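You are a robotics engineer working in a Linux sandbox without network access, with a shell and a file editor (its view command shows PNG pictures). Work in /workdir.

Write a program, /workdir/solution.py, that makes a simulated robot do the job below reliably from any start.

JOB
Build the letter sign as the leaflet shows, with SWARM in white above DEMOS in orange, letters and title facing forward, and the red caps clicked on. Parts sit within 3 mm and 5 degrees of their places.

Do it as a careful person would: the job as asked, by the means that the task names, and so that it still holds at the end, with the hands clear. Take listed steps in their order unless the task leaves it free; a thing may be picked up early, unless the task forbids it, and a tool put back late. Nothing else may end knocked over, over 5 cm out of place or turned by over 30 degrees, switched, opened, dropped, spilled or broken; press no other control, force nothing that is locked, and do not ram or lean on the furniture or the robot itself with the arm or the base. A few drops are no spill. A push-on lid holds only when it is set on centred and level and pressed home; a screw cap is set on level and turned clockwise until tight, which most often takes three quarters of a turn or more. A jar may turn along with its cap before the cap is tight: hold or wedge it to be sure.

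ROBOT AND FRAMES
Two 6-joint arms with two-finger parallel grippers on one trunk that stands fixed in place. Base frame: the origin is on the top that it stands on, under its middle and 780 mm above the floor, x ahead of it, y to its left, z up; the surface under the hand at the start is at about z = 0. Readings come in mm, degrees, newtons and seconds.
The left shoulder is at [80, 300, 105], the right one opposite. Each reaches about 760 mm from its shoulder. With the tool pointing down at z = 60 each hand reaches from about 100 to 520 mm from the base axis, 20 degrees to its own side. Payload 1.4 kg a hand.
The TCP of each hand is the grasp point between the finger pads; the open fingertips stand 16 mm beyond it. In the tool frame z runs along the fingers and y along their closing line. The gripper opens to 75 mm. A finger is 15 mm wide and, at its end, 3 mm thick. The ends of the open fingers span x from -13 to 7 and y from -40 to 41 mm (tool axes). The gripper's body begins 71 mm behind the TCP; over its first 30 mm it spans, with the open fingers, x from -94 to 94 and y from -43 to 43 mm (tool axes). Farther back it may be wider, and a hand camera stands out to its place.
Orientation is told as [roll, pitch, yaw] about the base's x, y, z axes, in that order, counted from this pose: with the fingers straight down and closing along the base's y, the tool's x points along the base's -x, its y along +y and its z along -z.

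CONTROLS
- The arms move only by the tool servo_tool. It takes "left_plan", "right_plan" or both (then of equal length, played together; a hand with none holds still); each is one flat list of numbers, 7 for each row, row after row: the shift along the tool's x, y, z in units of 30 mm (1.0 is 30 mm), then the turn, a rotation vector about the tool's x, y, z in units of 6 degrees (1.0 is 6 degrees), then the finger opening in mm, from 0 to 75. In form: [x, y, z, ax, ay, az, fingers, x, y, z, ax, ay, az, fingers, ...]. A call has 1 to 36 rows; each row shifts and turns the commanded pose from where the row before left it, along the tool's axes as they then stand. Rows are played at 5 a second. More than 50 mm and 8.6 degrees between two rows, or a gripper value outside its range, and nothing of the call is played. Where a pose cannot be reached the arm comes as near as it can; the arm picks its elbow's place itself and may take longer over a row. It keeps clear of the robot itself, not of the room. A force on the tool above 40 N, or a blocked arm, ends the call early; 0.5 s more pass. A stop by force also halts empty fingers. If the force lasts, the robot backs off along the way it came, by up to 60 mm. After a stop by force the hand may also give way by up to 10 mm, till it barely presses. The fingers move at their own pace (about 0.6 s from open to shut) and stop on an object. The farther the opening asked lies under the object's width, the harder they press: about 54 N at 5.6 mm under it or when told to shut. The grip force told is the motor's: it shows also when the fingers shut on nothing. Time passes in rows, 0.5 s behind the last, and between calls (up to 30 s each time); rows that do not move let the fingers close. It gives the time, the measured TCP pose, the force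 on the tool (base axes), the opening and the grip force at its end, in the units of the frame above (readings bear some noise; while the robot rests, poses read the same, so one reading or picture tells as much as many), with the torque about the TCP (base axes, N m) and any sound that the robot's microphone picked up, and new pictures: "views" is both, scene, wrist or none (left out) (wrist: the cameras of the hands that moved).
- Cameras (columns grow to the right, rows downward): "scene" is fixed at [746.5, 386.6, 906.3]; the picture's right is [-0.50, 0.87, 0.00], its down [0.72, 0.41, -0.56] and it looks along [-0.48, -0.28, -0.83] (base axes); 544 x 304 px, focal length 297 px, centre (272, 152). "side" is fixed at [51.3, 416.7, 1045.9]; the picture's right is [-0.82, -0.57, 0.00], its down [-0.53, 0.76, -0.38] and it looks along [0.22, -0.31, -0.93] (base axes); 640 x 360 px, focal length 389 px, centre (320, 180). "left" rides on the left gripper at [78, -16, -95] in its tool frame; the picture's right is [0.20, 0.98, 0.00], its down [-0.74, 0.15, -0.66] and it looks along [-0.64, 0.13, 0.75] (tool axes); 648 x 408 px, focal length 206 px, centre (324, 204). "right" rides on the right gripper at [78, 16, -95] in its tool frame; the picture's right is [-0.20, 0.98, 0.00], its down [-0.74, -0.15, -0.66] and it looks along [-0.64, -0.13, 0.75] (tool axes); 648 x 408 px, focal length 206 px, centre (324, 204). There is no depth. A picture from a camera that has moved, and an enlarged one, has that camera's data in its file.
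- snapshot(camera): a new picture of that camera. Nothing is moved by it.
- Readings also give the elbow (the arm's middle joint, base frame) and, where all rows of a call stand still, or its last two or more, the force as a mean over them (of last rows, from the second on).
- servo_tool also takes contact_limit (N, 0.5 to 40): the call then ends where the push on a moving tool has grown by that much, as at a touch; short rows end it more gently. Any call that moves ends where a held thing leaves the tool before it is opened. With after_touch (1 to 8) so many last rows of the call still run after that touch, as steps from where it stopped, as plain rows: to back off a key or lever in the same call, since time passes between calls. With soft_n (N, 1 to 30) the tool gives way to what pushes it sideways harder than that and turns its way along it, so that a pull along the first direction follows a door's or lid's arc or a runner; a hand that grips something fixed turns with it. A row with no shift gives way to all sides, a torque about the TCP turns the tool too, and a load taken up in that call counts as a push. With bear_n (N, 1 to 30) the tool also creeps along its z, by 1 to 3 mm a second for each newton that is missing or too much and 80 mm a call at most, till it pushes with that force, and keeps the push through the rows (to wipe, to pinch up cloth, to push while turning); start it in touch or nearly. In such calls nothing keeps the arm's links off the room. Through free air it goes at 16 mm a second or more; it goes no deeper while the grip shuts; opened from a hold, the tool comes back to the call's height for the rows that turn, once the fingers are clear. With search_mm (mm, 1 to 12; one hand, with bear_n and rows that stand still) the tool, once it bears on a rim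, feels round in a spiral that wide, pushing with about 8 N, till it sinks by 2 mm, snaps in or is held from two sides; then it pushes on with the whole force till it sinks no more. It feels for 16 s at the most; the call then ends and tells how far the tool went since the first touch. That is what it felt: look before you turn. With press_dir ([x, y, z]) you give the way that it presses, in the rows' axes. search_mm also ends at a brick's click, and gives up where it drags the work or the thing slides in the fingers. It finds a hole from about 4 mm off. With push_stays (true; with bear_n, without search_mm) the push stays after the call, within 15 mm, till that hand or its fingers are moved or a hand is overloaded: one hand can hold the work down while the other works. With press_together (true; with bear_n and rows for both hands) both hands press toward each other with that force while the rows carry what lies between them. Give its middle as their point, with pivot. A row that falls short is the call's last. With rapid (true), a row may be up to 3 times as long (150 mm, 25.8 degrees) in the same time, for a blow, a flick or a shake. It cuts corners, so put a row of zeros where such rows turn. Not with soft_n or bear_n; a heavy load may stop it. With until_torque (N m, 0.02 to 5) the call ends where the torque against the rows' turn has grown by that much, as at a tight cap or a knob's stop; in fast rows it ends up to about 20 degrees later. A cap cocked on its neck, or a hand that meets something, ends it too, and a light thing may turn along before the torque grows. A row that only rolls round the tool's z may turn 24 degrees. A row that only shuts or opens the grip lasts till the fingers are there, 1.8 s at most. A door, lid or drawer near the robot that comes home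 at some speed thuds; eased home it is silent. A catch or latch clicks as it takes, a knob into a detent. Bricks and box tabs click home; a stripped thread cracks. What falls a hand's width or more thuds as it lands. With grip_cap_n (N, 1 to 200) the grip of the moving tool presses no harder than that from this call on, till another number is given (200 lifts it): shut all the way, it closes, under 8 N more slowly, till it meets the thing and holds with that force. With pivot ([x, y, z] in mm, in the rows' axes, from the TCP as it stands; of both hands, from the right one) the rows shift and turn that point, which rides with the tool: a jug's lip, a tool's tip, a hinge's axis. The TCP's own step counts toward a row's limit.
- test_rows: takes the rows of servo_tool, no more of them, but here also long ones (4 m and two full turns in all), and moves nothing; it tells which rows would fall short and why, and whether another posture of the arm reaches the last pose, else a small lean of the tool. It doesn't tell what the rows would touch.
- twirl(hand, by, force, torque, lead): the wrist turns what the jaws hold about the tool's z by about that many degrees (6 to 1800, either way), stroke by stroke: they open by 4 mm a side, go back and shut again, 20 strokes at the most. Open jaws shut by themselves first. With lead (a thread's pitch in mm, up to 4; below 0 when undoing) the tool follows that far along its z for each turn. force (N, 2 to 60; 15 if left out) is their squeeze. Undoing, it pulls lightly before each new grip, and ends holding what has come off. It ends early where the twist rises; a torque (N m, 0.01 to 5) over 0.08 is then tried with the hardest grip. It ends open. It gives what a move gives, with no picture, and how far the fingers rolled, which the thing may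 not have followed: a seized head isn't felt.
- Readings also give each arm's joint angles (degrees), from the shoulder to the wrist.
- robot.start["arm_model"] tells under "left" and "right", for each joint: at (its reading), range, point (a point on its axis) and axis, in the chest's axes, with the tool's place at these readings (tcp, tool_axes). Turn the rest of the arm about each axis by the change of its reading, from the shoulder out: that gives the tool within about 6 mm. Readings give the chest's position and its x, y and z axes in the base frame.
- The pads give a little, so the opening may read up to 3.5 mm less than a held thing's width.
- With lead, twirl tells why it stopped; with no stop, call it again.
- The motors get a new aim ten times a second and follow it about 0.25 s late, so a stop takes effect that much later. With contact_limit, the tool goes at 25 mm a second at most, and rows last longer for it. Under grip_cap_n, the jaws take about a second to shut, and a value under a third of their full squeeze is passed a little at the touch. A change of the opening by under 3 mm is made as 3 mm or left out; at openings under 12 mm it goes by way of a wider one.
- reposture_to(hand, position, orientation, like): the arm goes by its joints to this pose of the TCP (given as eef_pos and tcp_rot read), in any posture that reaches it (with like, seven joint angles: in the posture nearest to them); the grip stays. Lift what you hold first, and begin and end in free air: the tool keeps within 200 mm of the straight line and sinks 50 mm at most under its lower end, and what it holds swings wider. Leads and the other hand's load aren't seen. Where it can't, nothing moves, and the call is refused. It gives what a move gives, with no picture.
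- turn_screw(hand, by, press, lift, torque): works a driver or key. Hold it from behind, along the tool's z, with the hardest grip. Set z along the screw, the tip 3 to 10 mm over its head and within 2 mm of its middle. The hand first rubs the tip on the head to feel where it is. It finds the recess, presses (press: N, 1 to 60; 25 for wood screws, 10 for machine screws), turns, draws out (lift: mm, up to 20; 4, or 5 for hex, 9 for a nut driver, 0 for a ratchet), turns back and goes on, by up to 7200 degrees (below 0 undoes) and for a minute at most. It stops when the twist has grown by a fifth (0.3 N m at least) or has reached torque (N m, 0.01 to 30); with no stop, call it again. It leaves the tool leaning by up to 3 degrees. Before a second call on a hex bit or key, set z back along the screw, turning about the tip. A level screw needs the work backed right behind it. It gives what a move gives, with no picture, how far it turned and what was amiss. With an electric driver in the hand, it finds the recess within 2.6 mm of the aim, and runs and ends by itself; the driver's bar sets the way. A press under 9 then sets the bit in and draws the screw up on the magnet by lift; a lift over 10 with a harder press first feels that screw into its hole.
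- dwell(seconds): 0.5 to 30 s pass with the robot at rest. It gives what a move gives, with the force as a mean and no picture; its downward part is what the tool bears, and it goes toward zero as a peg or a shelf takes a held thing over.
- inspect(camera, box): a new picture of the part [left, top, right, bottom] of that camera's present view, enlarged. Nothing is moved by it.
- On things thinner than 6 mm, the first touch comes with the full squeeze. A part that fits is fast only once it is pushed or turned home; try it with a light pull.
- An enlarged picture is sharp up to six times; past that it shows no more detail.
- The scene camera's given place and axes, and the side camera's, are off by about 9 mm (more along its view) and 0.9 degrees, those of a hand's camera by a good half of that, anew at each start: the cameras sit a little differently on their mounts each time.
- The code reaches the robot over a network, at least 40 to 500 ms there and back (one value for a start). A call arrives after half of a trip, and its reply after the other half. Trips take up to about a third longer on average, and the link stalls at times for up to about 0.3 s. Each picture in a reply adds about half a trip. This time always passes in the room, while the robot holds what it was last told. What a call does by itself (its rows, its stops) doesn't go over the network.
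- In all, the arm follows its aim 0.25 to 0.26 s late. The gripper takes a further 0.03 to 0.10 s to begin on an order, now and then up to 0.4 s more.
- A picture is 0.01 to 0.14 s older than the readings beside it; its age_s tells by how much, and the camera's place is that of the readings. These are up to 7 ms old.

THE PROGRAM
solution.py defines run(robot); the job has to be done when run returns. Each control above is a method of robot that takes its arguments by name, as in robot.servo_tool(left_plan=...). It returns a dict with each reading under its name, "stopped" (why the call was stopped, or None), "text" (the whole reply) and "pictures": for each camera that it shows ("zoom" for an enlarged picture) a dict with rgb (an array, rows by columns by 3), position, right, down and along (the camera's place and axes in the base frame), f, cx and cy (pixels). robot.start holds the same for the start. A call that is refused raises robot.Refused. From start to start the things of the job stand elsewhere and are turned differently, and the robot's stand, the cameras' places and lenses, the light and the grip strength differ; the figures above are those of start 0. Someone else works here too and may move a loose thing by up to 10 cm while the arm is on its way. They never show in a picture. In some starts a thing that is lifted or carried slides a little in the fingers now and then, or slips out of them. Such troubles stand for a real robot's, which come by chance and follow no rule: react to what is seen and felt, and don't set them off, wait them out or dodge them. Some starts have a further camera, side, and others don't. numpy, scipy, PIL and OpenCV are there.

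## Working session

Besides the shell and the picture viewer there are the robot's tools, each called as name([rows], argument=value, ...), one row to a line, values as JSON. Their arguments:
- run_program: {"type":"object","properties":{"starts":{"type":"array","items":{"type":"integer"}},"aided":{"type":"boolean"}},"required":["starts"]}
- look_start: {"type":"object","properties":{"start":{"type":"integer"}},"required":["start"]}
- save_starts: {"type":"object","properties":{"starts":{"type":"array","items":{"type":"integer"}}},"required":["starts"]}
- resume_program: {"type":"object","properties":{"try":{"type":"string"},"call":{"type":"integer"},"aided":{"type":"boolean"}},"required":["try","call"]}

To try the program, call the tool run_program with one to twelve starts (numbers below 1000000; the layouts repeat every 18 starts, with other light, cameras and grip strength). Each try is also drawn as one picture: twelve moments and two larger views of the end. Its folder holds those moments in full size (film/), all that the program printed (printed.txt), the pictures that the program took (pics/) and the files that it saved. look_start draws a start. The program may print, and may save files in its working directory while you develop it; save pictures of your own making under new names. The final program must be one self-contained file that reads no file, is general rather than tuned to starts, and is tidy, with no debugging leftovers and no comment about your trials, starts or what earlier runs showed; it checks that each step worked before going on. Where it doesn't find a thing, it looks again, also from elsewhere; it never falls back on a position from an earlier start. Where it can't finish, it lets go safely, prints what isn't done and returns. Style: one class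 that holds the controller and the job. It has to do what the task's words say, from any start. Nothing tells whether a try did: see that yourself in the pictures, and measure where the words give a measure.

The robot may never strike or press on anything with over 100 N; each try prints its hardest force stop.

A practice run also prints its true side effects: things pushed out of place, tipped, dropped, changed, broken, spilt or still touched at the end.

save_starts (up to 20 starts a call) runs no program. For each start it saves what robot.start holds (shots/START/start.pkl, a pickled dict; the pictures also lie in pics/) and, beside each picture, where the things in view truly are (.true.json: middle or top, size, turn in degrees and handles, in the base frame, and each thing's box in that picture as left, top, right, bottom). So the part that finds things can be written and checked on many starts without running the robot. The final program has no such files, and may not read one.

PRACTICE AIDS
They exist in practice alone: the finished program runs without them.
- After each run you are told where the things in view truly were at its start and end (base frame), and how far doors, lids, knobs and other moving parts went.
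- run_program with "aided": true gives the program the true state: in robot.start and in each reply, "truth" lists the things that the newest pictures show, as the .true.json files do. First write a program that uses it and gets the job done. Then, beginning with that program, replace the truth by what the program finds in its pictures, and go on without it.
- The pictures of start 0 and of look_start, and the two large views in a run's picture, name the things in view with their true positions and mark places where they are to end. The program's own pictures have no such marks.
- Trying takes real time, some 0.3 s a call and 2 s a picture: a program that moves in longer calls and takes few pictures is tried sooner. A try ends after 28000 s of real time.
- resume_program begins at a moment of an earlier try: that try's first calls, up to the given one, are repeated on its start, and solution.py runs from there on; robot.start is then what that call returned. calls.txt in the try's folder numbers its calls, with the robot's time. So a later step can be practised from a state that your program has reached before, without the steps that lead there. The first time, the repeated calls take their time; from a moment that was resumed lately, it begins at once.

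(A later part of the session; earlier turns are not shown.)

```bash
cd /workdir; cp -r src src_033; cd dev; ./mk.sh 99; tail -3 ../solution.py; cat ../src/p1_geometry.py ../src/p2_shapes.py
```

```text
    except Exception: LOG(traceback.format_exc());print(traceback.format_exc()[-100:])
    LOG('END',f'cpu {time.process_time():.0f}')
LAST=99;RESUME='';SAVE=True
"""Builds the letter sign with two arms, guided by the cameras on their hands.

The hands first survey the table. The parts are recognised by their outlines, and the same pictures
calibrate the arms. Then the parts are moved in the leaflet's order. Each is measured before the grip,
in the hand and over its seat, and checked once it is let go.

Lengths are in mm, joint angles in degrees, poses are 4 x 4 matrices, and a twist is a small shift and
a small turn (radians) along a frame's own axes. A part's frame has its origin in the middle of its
underside, x in the reading direction, y to the back and z up.
"""
import contextlib
import itertools
from types import SimpleNamespace

import cv2
import numpy as np
from scipy.linalg import block_diag
from scipy.spatial import cKDTree
from scipy.spatial.transform import Rotation

# Records are equal only to themselves, so they can be looked up in lists.
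Record = type("Record", (SimpleNamespace,), {"__eq__": object.__eq__, "__ne__": object.__ne__, "__hash__": object.__hash__})
SIDES = ("left", "right")
BOARD_TOP = 6.0
DEGREE = np.pi / 180
UP = np.array([0, 0, 1.0])


# ---------------------------------------------------------------- poses

def shift(x=0.0, y=0.0, z=0.0):
    pose = np.eye(4)
    pose[:3, 3] = x, y, z
    return pose


def turn(axis, degrees):
    """A turn about x (0), y (1) or z (2); an array of angles gives an array of poses."""
    angle = np.radians(degrees)
    pose = np.zeros(np.shape(angle) + (4, 4))
    a, b = (axis + 1) % 3, (axis + 2) % 3
    pose[..., axis, axis] = pose[..., 3, 3] = 1
    pose[..., a, a] = pose[..., b, b] = np.cos(angle)
    pose[..., b, a] = np.sin(angle)
    pose[..., a, b] = -pose[..., b, a]
    return pose


def inverse(pose):
    back = np.array(pose)
    back[..., :3, :3] = np.swapaxes(pose[..., :3, :3], -1, -2)
    back[..., :3, 3:] = -back[..., :3, :3] @ pose[..., :3, 3:]
    return back


def carry(pose, points):
    """Points of a frame as seen from outside it."""
    return np.asarray(points, float) @ np.swapaxes(pose[..., :3, :3], -1, -2) + (
        pose[:3, 3] if pose.ndim == 2 else pose[..., None, :3, 3])


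def from_twist(twist):
    pose = shift(*twist[:3])
    pose[:3, :3] = cv2.Rodrigues(np.array(twist[3:], float))[0]
    return pose


def to_twist(pose):
    return np.r_[pose[:3, 3], Rotation.from_matrix(pose[:3, :3]).as_rotvec()]


def adjoint(pose):
    """Turns a twist of the frame at this pose into a twist of the outer frame."""
    x, y, z = pose[:3, 3]
    out = np.zeros((6, 6))
    out[:3, :3] = out[3:, 3:] = pose[:3, :3]
    out[:3, 3:] = np.array([[0, -z, y], [z, 0, -x], [-y, x, 0]]) @ pose[:3, :3]
    return out


def spread(pose, across, height, tilt, yaw):
    """The covariance of a frame's twist, from doubts told along the room's axes (mm and degrees)."""
    into = np.kron(np.eye(2), pose[:3, :3].T)
    return into @ doubts([across, across, height], [tilt, tilt, yaw]) @ into.T


def between(start, end, count):
    """Poses on the straight way to end, without start."""
    twist = to_twist(inverse(start) @ end)
    return np.array([start @ from_twist(twist * (i + 1) / count) for i in range(count)])


def doubts(mm, degrees):
    """The covariance of a frame's twist, from doubts told along its own axes."""
    return np.diag(np.r_[np.broadcast_to(mm, 3), np.broadcast_to(degrees, 3) * DEGREE] ** 2)


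def lattice(*axes):
    return np.stack(np.meshgrid(*axes, indexing="ij"), -1).reshape(-1, len(axes))


def unit(vectors):
    return vectors / (np.linalg.norm(vectors, axis=-1, keepdims=True) + 1e-9)


def ramp(value, low, high):
    return np.clip((value - low) / (high - low), 0, 1)


def box_gaps(points, half):
    """The distance of points from a box round the origin; negative inside it."""
    gaps = abs(points) - half
    return np.linalg.norm(gaps.clip(0), axis=-1) + gaps.max(-1).clip(None, 0)


def yaw_of(pose):
    return np.degrees(np.arctan2(pose[1, 0], pose[0, 0]))


def tilt_of(pose):
    return np.degrees(np.arccos(np.clip(pose[..., 2, 2], -1, 1)))


# ---------------------------------------------------------------- the arms

DOWN = np.diag([-1.0, 1, -1, 1])
SHOULDER = {"left": np.array([60.0, 300, 105]), "right": np.array([60.0, -300, 105])}
JOINT_SIGN = {"left": np.array([-1, 1, 1, 1, 1, 1]), "right": np.array([1, 1, 1, 1, -1, -1])}
JOINT_AXES = (2, 1, 1, 1, 0, 2)
LINKS = (shift(20), shift(z=264), shift(245, 0, 60), shift(z=-74), shift(), shift(-44, 0, -166.3) @ DOWN)
LOWEST = np.array([-148.0, -88, -88, -178, -88, -118])
HIGHEST = np.array([148.0, 118, 85, -2, 88, 118])
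# The play of each joint's gear, to either side (degrees), and its stiffness (N mm a degree).
PLAY = np.array([0.16, 0.04, 0.015, 0.09, 0.085, 0.03])
STIFFNESS = np.array([80, 80, 80, 10, 10, 10]) * 1000 * DEGREE
# The hand as the controller's guard takes it: balls (x, y, z, radius) in the tool's frame.
HAND_BALLS = np.array([(x, sign * y, z, radius) for sign in (1, -1)
                       for x, y, z, radius in ((1, 40, 4, 7), (-14, 28, -56, 38), (77, 11, -106, 19), (-64, 33, -63, 32))])


def joint_frames(side, joints):
    """The frames of the six joints and of the tool."""
    joints = np.asarray(joints, float)
    frame, frames = shift(*SHOULDER[side]), []
    for i, (axis, link) in enumerate(zip(JOINT_AXES, LINKS)):
        frames.append(frame @ turn(axis, joints[..., i]))
        frame = frames[-1] @ link
    return frames + [frame]


def forward(side, joints):
    return joint_frames(side, joints)[-1]


def backward(side, tool):
    """The elbow-up joint angles for tool poses; NaN where they are out of reach."""
    wrist = tool[..., :3, 3] + tool[..., :3, :3] @ [-44, 0, -166.3] - SHOULDER[side]
    swing = np.degrees(np.arctan2(wrist[..., 1], wrist[..., 0]))
    hand = turn(2, -swing) @ tool @ DOWN
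    pitch = np.arctan2(hand[..., 0, 2], hand[..., 2, 2])
    out = np.hypot(wrist[..., 0], wrist[..., 1]) - 20 + 74 * np.sin(pitch)
    up = wrist[..., 2] + 74 * np.cos(pitch)
    upper, fore = 264, np.hypot(245, 60)
    cosine = (out ** 2 + up ** 2 - upper ** 2 - fore ** 2) / (2 * upper * fore)
    bend = np.arccos(np.where(abs(cosine) < 1, cosine, np.nan))
    lift = np.arctan2(out, up) - np.arctan2(fore * np.sin(bend), upper + fore * np.cos(bend))
    elbow = bend - np.arctan2(245, 60)
    roll = -np.arcsin(np.clip(hand[..., 1, 2], -1, 1))
    twirl = np.arctan2(hand[..., 1, 0], hand[..., 1, 1])
    return np.degrees(np.stack([swing * DEGREE, lift, elbow, pitch - lift - elbow, roll, twirl], -1))


def joint_room(joints):
    """Degrees left to the nearest limit; a nearly stretched elbow counts as one."""
    room = np.minimum(joints - LOWEST, HIGHEST - joints).min(-1)
    return np.nan_to_num(np.minimum(room, joints[..., 2] + 62), nan=-90)


def body_gap(joints):
    """How far the hand is from the room that the controller keeps free round the arms' feet and this arm's own links."""
    frames = joint_frames("left", joints)
    balls = carry(frames[-1], HAND_BALLS[:, :3])
    feet = abs(balls - [55, 300, 0])
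    feet[..., 1] = np.minimum(feet[..., 1], 570 - feet[..., 1])
    gaps = (box_gaps(feet, [24, 89, 51]) - 17,
            box_gaps(carry(inverse(frames[0]), balls) - [14, 0, -105], [19, 0, 111]) - 33,
            box_gaps(carry(inverse(frames[1]), balls) - [1, 0, 132], [11, 15, 132]) - 27)
    return np.nan_to_num((np.min(gaps, 0) - HAND_BALLS[:, 3]).min(-1))


def tool_jacobian(side, joints):
    """The tool's twist for one radian of each joint."""
    frames = joint_frames(side, joints)
    back = inverse(frames[-1])
    return np.stack([adjoint(back @ frame)[:, 3 + axis] for frame, axis in zip(frames, JOINT_AXES)], 1)


def dead_band(joints):
    """How far friction and play keep each moving joint behind its command."""
    return PLAY + [0.24, 0.55 + 0.0095 * max(joints[1], 0), 0.45, 0.45, 0.45, 0.3]


def parked(side):
    return np.array([8.0 if side == "left" else -8.0, -22, 5, -22, 0, 0])


def row_share(start, end, mm, degrees):
    """How many rows of this size the way between two poses takes."""
    twist = to_twist(inverse(start) @ end)
    return max(np.linalg.norm(twist[:3]) / mm, np.linalg.norm(twist[3:]) / DEGREE / degrees)


def read_tool(reply, side):
    pose = shift(*reply[side + "_eef_pos"])
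    pose[:3, :3] = Rotation.from_euler("xyz", reply[side + "_tcp_rot"], degrees=True).as_matrix()
    return pose @ DOWN


def read_joints(reply, side):
    """The joint angles, taken from the tool's pose, whose reading is the finer one."""
    told = np.array(reply[side + "_joint angles"])[[0, 1, 3, 4, 5, 6]] - [0, 0, 90, 90, 90, 0]
    told = told * JOINT_SIGN[side]
    solved = backward(side, read_tool(reply, side))
    return solved if np.abs(told - solved).max() < 0.5 else told


# ---------------------------------------------------------------- the hands

# A finger's cross-sections: z, x from, x to and thickness. y counts outward from the pad.
FINGER = np.array([(16.2, -6.5, 5.2, 2.7), (-12.3, -30, 6.2, 6.8), (-38, -51, 6.4, 17.2), (-52, -94, 6.4, 24.7),
                   (-66, -94, 6.4, 24.7)])
WIDE_OPEN = 75


def hand_skin():
    """Points on a shut hand, and the way that each goes for a millimetre of opening."""
    finger = []
    for z in (16.2, *range(11, -67, -7)):
        far, near, thick = (np.interp(-z, -FINGER[:, 0], column) for column in FINGER.T[1:])
        finger += [(x, thick, z) for x in np.linspace(far, near, int((near - far) / 8) + 2)] + [(far, 0, z), (near, 0, z)]
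    body = [lattice(np.linspace(-94, 12, 14), np.linspace(-43, 43, 11), [-60]),
            lattice(np.linspace(-94, 12, 6), [-43, 0, 43], [-78, -95]),
            lattice(np.linspace(22, 93, 8), np.linspace(-29, 29, 7), [-82]), lattice([40, 66, 93], [-29, 0, 29], [-110]),
            lattice([-84, -44, -4], [-40, 0, 40], [-150, -200])]
    points = np.vstack([finger, np.array(finger) * [1, -1, 1], *body])
    moves = np.zeros_like(points)
    moves[:2 * len(finger), 1] = np.repeat([0.5, -0.5], len(finger))
    return points, moves


SKIN, SKIN_MOVES = hand_skin()
FAR = 30.0


def skin_at(opening):
    return SKIN + SKIN_MOVES * np.asarray(opening)[..., None, None]


def wake_at(opening):
    """Points that the hand's widest part passes as it comes in along its fingers."""
    wake = lattice([-94, -60, -25, 6], [-1, 1], np.arange(-78, -165, -12.0))
    return wake + wake * [0, 1, 0] * (np.asarray(opening)[..., None, None] / 2 + FINGER[-1, 3] - 1)


def clearances(clouds, boxes):
    """The distance, up to FAR, of each cloud of points from each box, given as (pose, half its size)."""
    points = clouds.reshape(-1, 3).astype("f4")
    x, y, z = points.T.copy()
    least = np.full((len(boxes), len(clouds)), FAR)
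    for row, (pose, half) in zip(least, boxes):
        middle, reach = pose[:3, 3].tolist(), (abs(pose[:3, :3]) @ half + FAR).tolist()
        near = np.flatnonzero((z < middle[2] + reach[2]) & (abs(x - middle[0]) < reach[0]) & (abs(y - middle[1]) < reach[1]))
        gaps = abs((points[near] - middle) @ pose[:3, :3]).T - np.reshape(half, (3, 1))
        np.minimum.at(row, near // clouds.shape[1], np.linalg.norm(gaps.clip(0), axis=0) + gaps.max(0).clip(None, 0))
    return least.T

# ---------------------------------------------------------------- the parts

GRAIN = 0.4
SKIM = cv2.getStructuringElement(cv2.MORPH_ELLIPSE, (5, 5))
CHANCE = np.random.default_rng(0)
ON_EDGE = turn(0, 90)[:3, :3]


def rectangle(width, depth, x=0.0, y=0.0):
    return np.array([[-width, -depth], [width, -depth], [width, depth], [-width, depth]]) / 2 + [x, y]


def circle(diameter, x=0.0, y=0.0):
    angle = np.arange(24) * np.pi / 12
    return np.c_[np.cos(angle), np.sin(angle)] * diameter / 2 + [x, y]


def mirrored(half):
    return half + [(-x, y) for x, y in half[::-1] if x]


def prism_edges(outline, low, high, outward):
    """Points on a prism's edges: place, direction, and the normals of the two faces that meet there."""
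    sides = np.c_[np.roll(outline, -1, 0) - outline, np.zeros(len(outline))]
    along, up = unit(sides), np.array([0, 0, 1.0])
    normals = np.cross(along, up) * outward * np.sign(np.cross(np.c_[outline, sides[:, 2]], sides)[:, 2].sum())
    rims, corners = [], []
    for i, corner in enumerate(outline):
        length = np.linalg.norm(sides[i])
        count = max(1, round(length / (2 + length / 60)))
        for part, level in itertools.product((np.arange(count) + 0.5) / count, (low, high)):
            rims.append([np.r_[corner, level] + part * sides[i], along[i], normals[i], up])
        count = max(1, round((high - low) / 2))
        for part in (np.arange(count) + 0.5) / count:
            corners.append([np.r_[corner, low + part * (high - low)], up, normals[i], normals[i - 1]])
    return np.array(rims), np.array(corners)


def solid(filled, cut=(), axes=np.eye(3)):
    """A shape from prisms (outline, low, high) along the last of the axes: its edges and its bulk."""
    prisms = [(np.array(outline, float), low, high, i < len(filled))
              for i, (outline, low, high) in enumerate([*filled, *cut])]
    ends = np.vstack([np.c_[outline, np.full(len(outline), level)] for outline, *levels, _ in prisms for level in levels])
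    box = np.array([ends.min(0), ends.max(0)])
    size = np.ceil((box[1] - box[0] + 4) / GRAIN).astype(int)[1::-1]
    floor, roof = np.full(size, 1e3, "f4"), np.full(size, -1e3, "f4")
    for outline, low, high, fills in prisms:
        corners = np.round(((outline - box[0, :2] + 2) / GRAIN - 0.5) * 16).astype("i4")
        area = cv2.fillPoly(np.zeros(size, "u1"), [corners], 1, shift=4) > 0
        if fills:
            floor[area], roof[area] = np.minimum(floor[area], low), np.maximum(roof[area], high)
        else:
            from_above, from_below = area & (high >= roof), area & (low <= floor)
            roof[from_above], floor[from_below] = low, high
    shape = Record(axes=axes, box=box, floor=cv2.dilate(floor, SKIM) + 0.3, roof=cv2.erode(roof, SKIM) - 0.3)
    rims, corners = map(np.concatenate, zip(*[prism_edges(*prism[:3], 1 if prism[3] else -1) for prism in prisms]))
    (above, above_out), (below, below_out) = [
        [inside(shape, rims[:, 0] + [0, 0, up] + out * rims[:, 2]) for out in (-1.2, 1.2)] for up in (1, -1)]
    roofed, floored = above & above_out, below & below_out
    rims[roofed | (above & ~below), 3] *= -1
    edges = np.concatenate([rims, corners])
    keep = ~inside(shape, edges[:, 0]) & ~np.r_[roofed & floored, np.zeros(len(corners), bool)]
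    shape.hollow = np.r_[roofed | floored, np.zeros(len(corners), bool)][keep]
    shape.points, shape.tangents, *shape.normals = np.swapaxes(edges[keep] @ axes.T, 0, 1)
    shape.round = (shape.normals[0] * shape.normals[1]).sum(1) > 0.85
    bulk = lattice(*[np.linspace(low + 2, high - 2, round((high - low) / 5) + 1) for low, high in box.T])
    deep = np.all([inside(shape, bulk + off) for off in lattice([-1, 1], [-1, 1], [0])], 0)
    shape.core = CHANCE.permutation(bulk[deep]) @ axes.T
    shape.middle = axes @ box.mean(0)
    shape.size = abs(axes @ (box[1] - box[0]))
    shape.radius = np.linalg.norm(shape.size) / 2
    spans = [np.array([[*outline.min(0), low], [*outline.max(0), high]]) for outline, low, high, fills in prisms if fills]
    shape.boxes = [(shift(*axes @ span.mean(0)), abs(axes @ (span[1] - span[0])) / 2) for span in spans]
    shape.corners = shape.middle + lattice(*[[-0.5, 0.5]] * 3) * shape.size
    shape.outlooks = np.full((9 ** 3, 40), -1)
    return shape


def inside(shape, points):
    """Whether points, told along the prisms' axes, lie in the shape's bulk."""
    cell = ((points[..., :2] - shape.box[0, :2] + 2) / GRAIN).astype(int)
    at = cell[..., 1].clip(0, shape.floor.shape[0] - 1), cell[..., 0].clip(0, shape.floor.shape[1] - 1)
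    return (points[..., 2] > shape.floor[at]) & (points[..., 2] < shape.roof[at])


def hides(shape, points, eye):
    """Whether the shape stands between the eye and each point (both in the shape's frame)."""
    points = points @ shape.axes
    rays = eye @ shape.axes - points + 1e-9
    walls = (shape.box[:, None] - points) / rays
    enter, leave = walls.min(0).max(1).clip(0), walls.max(0).min(1).clip(None, 1)
    hidden = leave > enter
    if not hidden.any():
        return hidden
    steps = enter[hidden, None] + (leave - enter)[hidden, None] * np.linspace(0.08, 1, 20) ** 1.6
    hidden[hidden] = inside(shape, points[hidden, None] + steps[..., None] * rays[hidden, None]).any(1)
    return hidden


def edges_toward(shape, eye):
    """The numbers of the edge points that show from a place in the shape's frame."""
    rays = unit(eye - shape.points)
    first, second = ((rays * normals).sum(1) for normals in shape.normals)
    lit = np.where(shape.hollow, np.minimum(first, second), np.maximum(first, second)) > 0.03
    chosen = np.flatnonzero(np.where(shape.round, first * second < 0, lit))
    return chosen[~hides(shape, shape.points[chosen], eye)]


GLYPHS = {
    "S": [[(-17.4, 24.3), (-6.1, 25.1), (-4.9, 21.9), (-1.3, 20.5), (4.2, 20.9), (6, 24), (3.6, 26.9), (-8, 30.7),
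           (-13.3, 33.6), (-16.3, 40.1), (-15.1, 45.7), (-9.8, 50.6), (-0.6, 52.2), (9, 50.9), (14.6, 46.3),
           (16.4, 40.6), (5.7, 39.9), (4.6, 42.8), (1.1, 44.3), (-4, 43.9), (-5.6, 41.6), (-4.1, 39.2), (8.3, 35),
           (15.4, 30), (17.6, 23.4), (15.6, 17.7), (9.2, 13.1), (0, 11.8), (-8.6, 12.8), (-15, 17.3)]],
    "W": [mirrored([(0, 36), (5.4, 12), (16.5, 12), (24.9, 52), (14.1, 52), (10.5, 30), (5.3, 52)])],
    "A": [mirrored([(6.7, 19), (9.1, 12), (20.9, 12), (6.7, 51.8)]), mirrored([(4.3, 28), (0, 42)])],
    "R": [[(-18.6, 52), (2, 52), (7.9, 51.6), (13, 49.2), (16.1, 45.1), (16.8, 40.3), (15.6, 36), (12.3, 32.2),
           (8.4, 30.5), (18.7, 12), (5, 12), (-4.1, 28.4), (-6.7, 28.4), (-6.7, 12), (-18.6, 12)],
          [(-6.7, 44.4), (0.6, 44.4), (3.5, 43.4), (5, 40.6), (4, 37.4), (0.6, 35.7), (-6.7, 35.7)]],
    "M": [mirrored([(0, 29.4), (5.3, 51.9), (20.7, 51.9), (20.7, 12), (10.7, 12), (10.7, 40.2), (4.2, 12)])],
    "D": [[(-18, 52), (-0.6, 52), (4.4, 51.5), (9.9, 49.4), (14.4, 45.3), (17.4, 39.3), (18.2, 32), (17.4, 24.8),
           (14.5, 19), (9.8, 14.9), (4.6, 12.6), (-1, 12), (-18, 12)],
          [(-6.3, 43.3), (-2.1, 43.3), (1.6, 42.3), (4.6, 39.2), (6.2, 32.2), (4.8, 25.6), (1.8, 22), (-2.1, 20.9),
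           (-6.3, 20.9)]],
    "E": [[(-16.4, 52), (15.7, 52), (15.7, 43.7), (-4.7, 43.7), (-4.7, 36.7), (13.7, 36.7), (13.7, 28.3),
           (-4.7, 28.3), (-4.7, 20.9), (16.4, 20.9), (16.4, 12), (-16.4, 12)]],
    "O": [mirrored([(0, 52.3), (6.8, 51.7), (12.2, 49.5), (16.6, 45.4), (19.4, 39.2), (20.1, 32.3), (19.4, 25.4),
                    (16.7, 19.2), (12.4, 15.1), (7, 12.6), (0, 11.9)]),
          mirrored([(0, 43.5), (3.6, 42.4), (6.8, 39), (8.2, 32.4), (6.9, 25.8), (3.8, 22), (0, 20.9)])],
}
PITCH, PIN_X = 58.0, 161.0
UPRIGHT = np.eye(4)[None]
HALF_TURNS = turn(2, [0, 180])
FLIPS = np.array([np.eye(4), turn(2, 180), turn(0, 180), turn(1, 180)])
FINGER_GAP, RELEASE_GAP = 5, 3


def grasps_of(shape, grips):
    """The tool's poses on a part, leaning all ways about the closing line. A grip: the axis that the fingers
    close along, the width there, the middle of the place to hold, how far the tips reach past it, its cost."""
    poses, facts = [], []
    for (axis, width, middle, reach, cost), flip in itertools.product(grips, (0, 180)):
        leans = turn(1, np.arange(-180, 180, 6)) @ shift(z=reach - FINGER[0, 0])
        poses += list(shift(*middle) @ turn(2, flip + 90 * (1 - axis)) @ DOWN @ leans)
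        facts += [(width, cost)] * len(leans)
    poses, (widths, costs) = np.reshape(poses, (-1, 4, 4)), np.reshape(facts, (-1, 2)).T
    free = clearances(carry(poses, skin_at(widths + 2 * FINGER_GAP)), shape.boxes).min(1) > 3 if grips else []
    return Record(poses=poses[free], widths=widths[free], costs=costs[free])


def kind(name, colour, shape, rests=UPRIGHT, alike=UPRIGHT, twins=UPRIGHT, grips=(), face=2, weight=0.1):
    """A kind of part. rests: how it can lie, the common ways first; alike: turns that leave it the same;
    twins: moves about its middle that leave it much alike; face: the axis along which one tells them apart."""
    settled = [np.eye(4)]
    for rest in rests[1:]:
        x, y, _ = carry(rest, shape.middle)
        settled.append(shift(-x, -y, -carry(rest, shape.points)[:, 2].min()) @ rest)
    return Record(name=name, colour=colour, shape=shape, rests=settled, alike=alike, face=face, weight=weight,
                  twins=shift(*shape.middle) @ twins @ shift(*-shape.middle), grasps=grasps_of(shape, grips))


def letter(glyph, colour):
    outer, *holes = GLYPHS[glyph]
    shape = solid([(rectangle(50, 10.5, 0, 6.75), -12, 12), (outer, -10.9, 10.9)],
                  [(hole, -12, 12) for hole in holes], ON_EDGE)
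    return kind(f"{colour} {glyph}", colour, shape, [np.eye(4), *turn(0, [-88.6, 88.6]), *turn(1, [98, -98])],
                HALF_TURNS if glyph in "AMOW" else UPRIGHT, FLIPS, face=1, weight=0.25,
                grips=[(1, 21.8, (0, 0, 42), 14, 0), (1, 21.8, (0, 0, 42), 8, 0.3), (1, 21.8, (0, 0, 46), 8, 0.7),
                       (0, 50, (0, 0, 8), 0.5, 1.8)])


BOARD = kind("board", "wood", solid([(rectangle(808, 277), 0, BOARD_TOP)]))
BASE = kind("base", "grey", solid(
    [(rectangle(360, 125), 0.5, 16)] + [(circle(8, x, -18), 16, 43) for x in (-PIN_X, PIN_X)],
    [(rectangle(25.2, 25.2, x, 38), 6, 16) for x in (-PIN_X, PIN_X)] + [(rectangle(59.2, 15.2, 0, -50.2), 6, 16)]),
    twins=HALF_TURNS)
RAIL = kind("rail", "blue", solid(
    [(rectangle(350, 38), 0.55, 15.75)],
    [(rectangle(51.2, 25.2, i * PITCH), 8, 16) for i in range(-2, 3)] + [(circle(9.2, x), 0, 16) for x in (-PIN_X, PIN_X)]),
    alike=HALF_TURNS, twins=np.array([shift(i * PITCH) for i in (0, -1, 1)]), weight=1.2,
    grips=[(1, 38, (x, 0, 10), 5.5, abs(x) / 25) for x in (0, -20, 20, -45, 45)] + [(1, 38, (0, 0, 10), 3, 0.5)])
TITLE = kind("title", "grey", solid([(rectangle(58, 14), 1, 28), (rectangle(54, 0.4, 0, -7), 13, 26)]),
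             [np.eye(4), *turn(0, [-90, 90]), turn(1, 90)], twins=FLIPS, face=1,
             grips=[(1, 14, (0, 0, 21), 7, 0), (0, 58, (0, 0, 18), 2, 1), (0, 58, (0, 0, 11), 1, 1.5), (0, 58, (0, 0, 21), -1.5, 2)])
RISER = kind("riser", "grey", solid([(rectangle(24, 24), 1.5, 70), (circle(8), 70, 97)]),
             turn(0, [0, 90]), turn(2, np.arange(0, 360, 90)), weight=0.4, grips=[(0, 24, (0, 0, 53), 5, 0)])
CAP = kind("cap", "red", solid([(circle(18), 0, 18.7)], [(circle(8.5), 0, 13)]),
           turn(0, [0, 90, 180]), turn(2, np.arange(0, 360, 15)), turn(0, [0, 180, 90, -90]),
           grips=[(0, 18, (0, 0, 10), 4.5, 0), (0, 18, (0, 0, 10), 2.5, 0.5)])
TITLE_PRINT = lattice([0.0], np.arange(17, 23), np.arange(-24, 25))[:, [2, 0, 1]].reshape(6, -1, 3) - [0, 7, 0]
UPPER_WORD = [letter(glyph, "white") for glyph in "SWARM"]
LOWER_WORD = [letter(glyph, "orange") for glyph in "DEMOS"]
LETTERS = UPPER_WORD + LOWER_WORD
KIT = [BASE, TITLE, RISER, RISER, RAIL, RAIL, *[CAP] * 4, *LETTERS]


def sign_seats():
    """The places of the parts in the leaflet's order, each on the part of another seat. depth: how far the part
    goes in; releases: (height, forward tilt, cost) at which it may be let go where the hand lacks room."""
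    seats = []

    def add(name, kind, on, place, depth, releases=(), pins=()):
        seats.append(Record(name=name, kind=kind, on=on, pose=shift(*place), depth=depth,
                            releases=[(0, 0, 0), *releases], pins=pins, part=None))
        return seats[-1]

    ends = (("left", -PIN_X), ("right", PIN_X))
    base = add("base", BASE, None, (0, 0, 0), 0)
    add("title", TITLE, base, (0, -50.2, 6), 10)
    risers = [add(f"{end} riser", RISER, base, (x, 38, 6), 10) for end, x in ends]
    upper = add("upper rail", RAIL, base, (0, 38, 76), 28, pins=risers)
    lower = add("lower rail", RAIL, base, (0, -18, 16), 28, [(17, 4, 1), (21, 5, 1.5)])
    for riser, (end, x) in zip(risers, ends):
        add(f"lower {end} cap", CAP, base, (x, -18, 32), 12)
        add(f"upper {end} cap", CAP, riser, (0, 0, 86), 12)
    for word, rail in ((UPPER_WORD, upper), (LOWER_WORD, lower)):
        for i, kind in enumerate(word):
            add(kind.name, kind, rail, ((i - 2) * PITCH, 0, 8), 8, [(2, 3, 0.7)])
    return seats
```

```bash
cd /workdir; cat src/p3_vision.py src/p4_search.py
```

```text
# ---------------------------------------------------------------- pictures

# The edges of a finger that its hand's camera always sees, and those that it sees from the pad's side.
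FINGER_BACK = [[(5.1, 2.6, 15.6), (6.2, 6.75, -12.5), (6.35, 20.85, -47.3)],
               [(5.1, 2.6, 15.6), (4.4, 0, 15.9)]]
FINGER_FAR = [[(4.4, 0, 15.9), (-6.3, 0.1, 16), (-17.8, 0, 2.1), (-29.9, 0.65, -12), (-51.2, 2, -38)]]
HAND_BEGINS = 0.417


def camera_pose(picture):
    left, _, right = np.linalg.svd(np.c_[picture["right"], picture["down"], picture["along"]])
    pose = shift(*picture["position"])
    pose[:3, :3] = left @ right
    return pose


def open_view(picture, **facts):
    """A picture with its lens. Its pose in the room, its mount on the tool and its mask are set later."""
    return Record(image=cv2.GaussianBlur(picture["rgb"].astype("f4"), (0, 0), 0.7), focus=picture["f"],
                  centre=np.array([picture["cx"], picture["cy"]]) - 0.5, maps=None, **facts)


def pixels(view, points):
    """Where points of the camera's frame show in the picture."""
    return points[..., :2] / np.maximum(points[..., 2:], 1e-3) * view.focus + view.centre


def sample(image, spots):
    count = spots.size // 2
    rows = np.resize(spots.astype("f4", copy=False), (count // 512 + 1, 512, 2))
    found = cv2.remap(image, rows, None, cv2.INTER_LINEAR, borderMode=cv2.BORDER_REPLICATE)
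    return found.reshape(-1, *image.shape[2:])[:count].reshape(spots.shape[:-1] + image.shape[2:])


def mask_hand(view):
    """Marks the pixels that the two fingers (1 and 2) and the rest of the hand (4) cover."""
    view.mask = np.zeros(view.image.shape[:2], "u1")
    for bit, sign in ((1, 1), (2, -1)):
        layer = np.zeros_like(view.mask)
        for piece in zip(FINGER, FINGER[1:]):
            corners = [(x, sign * (view.opening / 2 + y), z) for z, far, near, thick in piece
                       for x in (far - 0.7, near + 0.7) for y in (-0.5, thick + 1)]
            outline = pixels(view, carry(inverse(view.mount), corners))
            cv2.fillConvexPoly(layer, cv2.convexHull(outline.round().astype("i4")), bit)
        view.mask |= cv2.dilate(layer, None)
    view.mask[max(0, int(view.centre[1] + HAND_BEGINS * view.focus)):] = 4
    view.mask[:3] = view.mask[-3:] = view.mask[:, :3] = view.mask[:, -3:] = 4


def in_sight(view, points, others=()):
    """Whether points of the room show in a view, past the hand and past others, given as (shape, pose)."""
    local = carry(inverse(view.pose), points)
    spot = pixels(view, local).round().clip(0, np.array(view.mask.shape[::-1]) - 1).astype(int)
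    cover = view.mask[spot[:, 1], spot[:, 0]]
    across = carry(view.mount, local)[:, 1]
    shown = (local[:, 2] > 15) & (cover < 4)
    for bit, sign in ((1, 1), (2, -1)):
        before_pad = np.maximum(sign * across - 1.5, sign * view.mount[1, 3] + 1) < view.opening / 2
        shown &= before_pad | (cover & bit == 0)
    if others and shown.any():
        eye, middle = view.pose[:3, 3], points[shown].mean(0)
        toward = np.array([pose[:3, :3] @ shape.middle + pose[:3, 3] for shape, pose in others]) - eye
        ray = middle - eye
        apart = np.linalg.norm(toward - (toward @ ray / (ray @ ray)).clip(0, 1)[:, None] * ray, axis=1)
        apart -= np.linalg.norm(points[shown] - middle, axis=1).max()
        for (shape, pose), distance in zip(others, apart):
            if distance < shape.radius:
                back = inverse(pose)
                shown[shown] = ~hides(shape, carry(back, points[shown]), carry(back, eye))
    return shown


def trace(view, points, tangents, reach):
    """Seeks edges across a model's edges (camera frame). Gives the normals, and the three best finds
    of each point: their distances along its normal from the picture's corner, and their strengths."""
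    spots = pixels(view, points)
    along = unit(pixels(view, points + tangents / 2) - spots)
    normals = along[:, ::-1] * [-1, 1]
    steps = np.arange(-reach - 2, reach + 3)
    strips = sample(view.image, spots[None, :, None] + normals[:, None] * steps[:, None]
                    + np.multiply.outer([-1.5, 0, 1.5], along)[:, :, None])
    profile = strips.mean(0)
    slope = np.linalg.norm(profile[:, 2:] - profile[:, :-2], axis=2) / 2
    sideways = np.linalg.norm(strips[0] - strips[2], axis=2)[:, 2:-2] / 3
    level = (profile[:, 4:] + profile[:, :-4]).max(2) / 2 + 25
    before, here, after = slope[:, :-2], slope[:, 1:-1], slope[:, 2:]
    strength = np.where((here >= before) & (here > after), (here - 1.5 * sideways).clip(0) / level, 0)
    offset = steps[2:-2] + (before - after) / np.minimum(before - 2 * here + after, -1e-6) / 2
    best = np.argsort(-strength, 1)[:, :3]
    found = (spots * normals).sum(1)[:, None] + np.take_along_axis(offset, best, 1)
    return normals, found, np.take_along_axis(strength, best, 1)


def misfit(view, pose, points, normals, found):
    """How far the finds lie from a frame's points (pixels), and how its twist moves these."""
    local = carry(inverse(view.pose) @ pose, points)
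    slope = np.c_[normals, -(local[:, :2] * normals).sum(1) / local[:, 2]] * view.focus / local[:, 2:]
    slope = slope @ view.pose[:3, :3].T @ pose[:3, :3]
    return found - (pixels(view, local) * normals).sum(1)[:, None], np.c_[slope, np.cross(points, slope)]


def fit(sights, pose, doubt):
    """Fits a frame's pose to edges. sights: (view, points, tangents); doubt: the covariance of its twist.
    Gives the pose, what the pictures tell of the twist (information, pull) and how well they bear it out."""
    prior, twist, width = np.linalg.inv(doubt), np.zeros(6), None
    root = np.linalg.cholesky(doubt)
    while True:
        traces = []
        for view, points, tangents in sights:
            local = inverse(view.pose) @ pose @ from_twist(twist)
            scale = view.focus / carry(local, points)[:, 2]
            if width is None:
                ahead = unit(np.cross(tangents, carry(inverse(local), np.zeros(3)) - points))
                wobble = np.linalg.norm(np.c_[ahead, np.cross(points, ahead)] @ root, axis=1)
                reach = 2.5 * np.percentile(wobble * scale, 80)
            else:
                reach = 2 * width * np.median(scale)
            finds = trace(view, carry(local, points), tangents @ local[:3, :3].T, int(min(reach, 45)) + 2)
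            traces.append((view, points, scale, *finds))
        scale, strength = (np.concatenate([entry[i] for entry in traces]) for i in (2, 5))
        clear = strength ** 2 / (strength ** 2 + 0.03 ** 2)
        trust = clear * np.sqrt(strength.clip(0, 0.3) / 0.3 + 0.05)
        first = width is None
        width = np.median(wobble) * 0.6 if first else width / 2.5
        blur = np.hypot(0.55, scale * max(width, 0.25))[:, None]
        for step in range(2):
            now = pose @ from_twist(twist)
            gaps, slopes = map(np.concatenate, zip(*[misfit(view, now, points, normals, found)
                                                     for view, points, _, normals, found, _ in traces]))
            if first and step == 0 and np.median(blur) > 1.2:
                draws = np.vstack([np.zeros(6), CHANCE.normal(size=(300, 6))]) @ root.T
                few = slice(None, None, len(gaps) // 150 + 1)
                left = (gaps[few] - (draws @ slopes[few].T)[..., None]) / blur[few]
                twist = draws[(trust[few] / (1 + left ** 2)).max(2).sum(1).argmax()]
                gaps = gaps - (slopes @ twist)[:, None]
            near = np.exp(-0.5 * (gaps / blur) ** 2)
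            pick = np.arange(len(gaps)), (trust * near).argmax(1)
            weight = (trust * near)[pick] / blur[:, 0] ** 2 * scale.clip(0, 1) / 2
            information = slopes.T @ (slopes * weight[:, None])
            pull = slopes.T @ (weight * gaps[pick]) + information @ twist
            twist = np.linalg.solve(information + prior, pull)
        if width <= 0.25 and not first:
            ends = np.cumsum([len(points) for _, points, _ in sights])[:-1]
            return Record(pose=pose @ from_twist(twist), twist=twist, information=information, pull=pull,
                          support=np.split((clear * near)[pick], ends))


def sight(view, shape, pose, others=(), most=400):
    """The edge points of a part that a view shows, or None if they are too few."""
    middle = carry(inverse(view.pose) @ pose, shape.middle)
    borders = np.array([-view.centre, view.image.shape[1::-1] - view.centre]) / view.focus
    if ((middle[:2] - borders * middle[2]) * [[-1], [1]] / np.hypot(1, borders)).max() > shape.radius:
        return None
    chosen = edges_toward(shape, carry(inverse(pose), view.pose[:3, 3]))
    chosen = chosen[in_sight(view, carry(pose, shape.points[chosen]), others)]
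    if len(chosen) < 12:
        return None
    chosen = chosen[np.linspace(0, len(chosen) - 1, min(most, len(chosen))).astype(int)]
    return view, shape.points[chosen], shape.tangents[chosen]


def find_mount(views):
    """The camera's true pose on the tool, from the outlines of the open fingers in its views."""
    told = views[0].mount
    blend = Record(**vars(views[0]))
    blend.image = sum(np.sqrt(view.image * 255) for view in views) / len(views)
    points, tangents = [], []
    for sign, line in itertools.product((1, -1), FINGER_BACK + FINGER_FAR):
        line = (np.array(line) + [0, blend.opening / 2, 0]) * [1, sign, 1]
        for start, end in zip(line, line[1:]):
            count = int(np.linalg.norm(end - start) / 1.2) + 1
            points += [start + (end - start) * (i + 0.5) / count for i in range(count)]
            tangents += [unit(end - start)] * count
    points, tangents = carry(inverse(told), points), np.array(tangents) @ told[:3, :3]
    keep = points[:, 1] < HAND_BEGINS * points[:, 2]
    points, tangents = points[keep], tangents[keep]
    normals = unit(pixels(blend, points + tangents) - pixels(blend, points))[:, ::-1] * [-1, 1]
    shifts = lattice(np.arange(-12, 13), np.arange(-12, 13), np.arange(-24, 25, 2))
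    spots = pixels(blend, points[::2] + shifts[:, None])
    grey = blend.image.sum(2)
    step = abs(sample(grey, spots + normals[::2]) - sample(grey, spots - normals[::2]))
    best = shift(*shifts[step.clip(0, 60).mean(1).argmax()])
    blend.pose = np.eye(4)
    for size in (2, 1):
        best = fit([(blend, points, tangents)], best, doubts(size, 0.6)).pose
    return told @ inverse(best)


# ---------------------------------------------------------------- colours and searching

def likeness(rgb, colour):
    """How well picture values suit a colour, from 0 to 1."""
    red, green, blue = np.moveaxis(np.log(rgb + 10), -1, 0)
    warm, rosy = red - blue, red - green
    vivid = ramp(rosy - 0.22 * warm, 0.08, 0.2) * ramp(warm, 0.2, 0.5)
    if colour == "blue":
        return ramp(warm, -0.2, -0.45)
    if colour == "red":
        return vivid * ramp(rosy - 0.66 * warm, -0.08, 0.08)
    if colour == "orange":
        return vivid * ramp(rosy - 0.7 * warm, 0.1, -0.1)
    if colour == "wood":
        return ramp(warm, 0.08, 0.2) * ramp(red, np.log(70), np.log(130)) * (1 - vivid)
    plain = (1 - vivid) * ramp(warm, -0.7, -0.4)
    if colour == "white":
        return plain * ramp(blue, np.log(70), np.log(170))
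    return plain * ramp(warm, 0.3, 0.12) * (1 - 0.25 * ramp(blue, np.log(170), np.log(240)))


def white_balance(views):
    """The gains that make the table's cloth grey."""
    values = np.log(np.concatenate([view.image[view.mask == 0][::20] for view in views]) + 10)
    tints = values - values[:, 1:2]
    dull = (values[:, 1] > np.log(50)) & (abs(tints).max(1) < 0.3)
    warm = tints[dull, 0] - tints[dull, 2]
    return np.exp(-np.median(tints[dull][warm < np.percentile(warm, 70)], 0)).astype("f4")


def ground_grid(step):
    return lattice(np.arange(100, 520, step), np.arange(-500, 700, step), [0.0]).reshape(len(range(100, 520, step)), -1, 3)


def ground_map(view, points, colour):
    """A view's colour on a level grid, and how much it counts there."""
    local = carry(inverse(view.pose), points)
    spots = pixels(view, local)
    weight = (sample(view.mask, spots) == 0) * ramp(local[..., 2], 20, 40)
    distance = np.linalg.norm(local, axis=-1)
    weight *= ramp((view.pose[2, 3] - points[..., 2]) / distance, 0.3, 0.8) * (250 / distance).clip(0, 1)
    return likeness(sample(view.image, spots), colour), weight.astype("f4")


def mean_map(views, points, colour):
    values, weights = np.swapaxes([ground_map(view, points, colour) for view in views], 0, 1)
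    return (values * weights).sum(0) / (weights.sum(0) + 0.05)


COLOURS = ("blue", "red", "orange", "white", "grey", "wood")
TILE = 30.0
TILE_PLACES = lattice(*[np.arange(-12.5, 15, 5)] * 2, [0.0])


def evidence(view):
    """Half-size maps for and against an edge in each of eight directions, and for and against each colour."""
    if view.maps is None:
        across, down = (cv2.Sobel(view.image, -1, *order, scale=1 / 8) for order in ((1, 0), (0, 1)))
        level = cv2.blur(view.image.max(2), (5, 5)) + 25
        double = (across ** 2 - down ** 2).sum(2), 2 * (across * down).sum(2)
        power = np.hypot(*double) + 1e-6
        strength = power / (power + (0.04 * level) ** 2)
        edges = np.array([cv2.dilate(strength * ramp((double[0] * np.cos(angle) + double[1] * np.sin(angle)) / power,
                                                     0.55, 0.9), np.ones((5, 5))) for angle in np.arange(8, dtype="f4") * np.pi / 4])
        edges = np.array([cv2.blur(edge, (3, 3))[::2, ::2] for edge in edges])
        colours = np.array([likeness(view.image[::2, ::2], colour) for colour in COLOURS])
        maps = np.concatenate([edges - 0.4 * edges.mean(0) - 0.25, colours - 0.5]) * (view.mask[::2, ::2] == 0)
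        view.maps = (maps * 100).astype("i1")
    return view.maps


def outlooks(shape, eyes):
    """For each eye, a fixed number of the shape's edge points that show from about its direction."""
    cells = (unit(eyes - shape.middle) * 4).round()
    keys = ((cells + 4) @ [81, 9, 1]).astype(int)
    for i in np.flatnonzero(shape.outlooks[keys, 0] < 0):
        if shape.outlooks[keys[i], 0] < 0:
            chosen = edges_toward(shape, shape.middle + unit(cells[i] + 0.1) * (250 + shape.radius))
            shape.outlooks[keys[i]] = CHANCE.choice(chosen, 40, replace=len(chosen) < 40)
    return shape.outlooks[keys]


def votes(view, kind, poses):
    """What a view says for each of these poses, shifted to each place of a tile."""
    shape, maps = kind.shape, evidence(view)
    local = inverse(view.pose) @ poses
    chosen = outlooks(shape, inverse(local)[:, :3, 3])
    points = carry(local, shape.points[chosen])
    along = pixels(view, carry(local, shape.points[chosen] + shape.tangents[chosen])) - pixels(view, points)
    layers = np.round(np.arctan2(along[..., 0], -along[..., 1]) * 8 / np.pi).astype("i4") % 8
    core = carry(local, shape.core[:12])
    layers = np.c_[layers, np.full(core.shape[:2], 8 + COLOURS.index(kind.colour), "i4")]
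    points, places = np.concatenate([points, core], 1).astype("f4"), (TILE_PLACES @ view.pose[:3, :3]).astype("f4")
    x, y, z = (points[:, None, :, i] + places[:, i, None] for i in range(3))
    scale = np.float32(view.focus / 2) / np.maximum(z, 1)
    column = (x * scale + np.float32(view.centre[0] / 2 + 0.5)).clip(0, maps.shape[2] - 1).astype("i4")
    row = (y * scale + np.float32(view.centre[1] / 2 + 0.5)).clip(0, maps.shape[1] - 1).astype("i4")
    return maps.take((layers[:, None] * maps.shape[1] + row) * maps.shape[2] + column).mean(2, "f4") / 100


def best_views(views, points, count, others=()):
    """The views that show these points most fully and largest, each with its worth."""
    worth = [in_sight(view, points, others).mean() ** 2
             * min(2, view.focus / np.linalg.norm(points.mean(0) - view.pose[:3, 3])) for view in views]
    return [(views[i], worth[i]) for i in np.argsort(worth)[::-1][:count] if worth[i] > 0.3 * max(max(worth), 0.1)]


def legibility(view, pose, others):
    """How clearly a view shows print where a title at this pose has it: below 0 for a blank face, 0 if hidden."""
    points = carry(pose, TITLE_PRINT)
    shown = in_sight(view, points.reshape(-1, 3), others).reshape(points.shape[:2])[:, 1:-1]
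    if unit(points.mean((0, 1)) - view.pose[:3, 3]) @ pose[:3, 1] < 0.2 or shown.mean() < 0.3:
        return 0
    grey = np.log(sample(view.image, pixels(view, carry(inverse(view.pose), points))).sum(2) + 20)
    return (ramp(np.percentile(abs(grey[:, 2:] - grey[:, :-2])[shown], 65), 0.1, 0.25) - 0.4) * shown.mean()


def judge(views, kind, pose, doubt, others):
    """Fits a part to these views. The score, up to 1, tells how well edges and colour agree; the merit also
    grows with the length of the edges that agree, and falls with that of those that don't."""
    sights = [seen for seen in (sight(view, kind.shape, pose, others, 200) for view in views) if seen]
    if not sights:
        return Record(kind=kind, pose=pose, score=0, merit=-np.inf)
    found = fit(sights, pose, doubt)
    core, support = carry(found.pose, kind.shape.core[:30]), np.concatenate(found.support)
    colour = np.concatenate([likeness(sample(view.image, pixels(view, carry(inverse(view.pose), core))), kind.colour)
                             [in_sight(view, core, others)] for view in views] + [[0]])
    printed = sum(legibility(view, found.pose, others) for view in views) if kind is TITLE else 0
    return Record(kind=kind, pose=found.pose, score=support.mean() * (0.4 + 0.6 * ramp(colour.mean(), 0.1, 0.6)),
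                  merit=(support - 0.4).sum() + 200 * printed)


def vantages(side):
    """Postures to look from."""
    joints = CHANCE.uniform([-110, -40, -55, -80, -55, -110], [110, 50, 65, -8, 55, 110], (60000, 6))
    tools = forward(side, joints)
    x, z, inward = tools[:, 0, 3], tools[:, 2, 3], joints[:, 0] * JOINT_SIGN[side][0]
    near = (x > np.where(inward < 0, 40, 130)) & (x < 470) & (z > 80) & (z < 290)
    return joints[near & (inward < 70) & (tools[:, 2, 2] < -0.6) & (body_gap(joints) > 12)][:8000]


def view_worth(lens, cameras, points, faces):
    """How well each camera pose shows each point and the face there, and from which of six sides."""
    local = carry(inverse(cameras).astype("f4"), points).astype("f4")
    covered = cv2.dilate(lens.mask, np.ones((45, 45))) > 0
    spots = pixels(lens, local).clip(0, np.array(covered.shape[::-1]) - 1).astype("i4")
    rays = (cameras[:, None, :3, 3] - points).astype("f4")
    distance = np.linalg.norm(rays, axis=2)
    worth = (lens.focus ** 2 / (local[..., 2].clip(1) * distance)).clip(0, 1) * ramp(local[..., 2], 60, 100)
    worth *= ~covered[spots[..., 1], spots[..., 0]] * ramp(rays[..., 2] / distance, 0.37, 0.6) * ramp(rays[..., 2] / distance, 1.05, 0.93)
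    if faces is not None:
        worth *= ramp(abs((rays * faces).sum(2)) / distance, 0.2, 0.65)
    return worth, np.round(np.arctan2(rays[..., 1], rays[..., 0]) * 3 / np.pi).astype("i1") % 6
```

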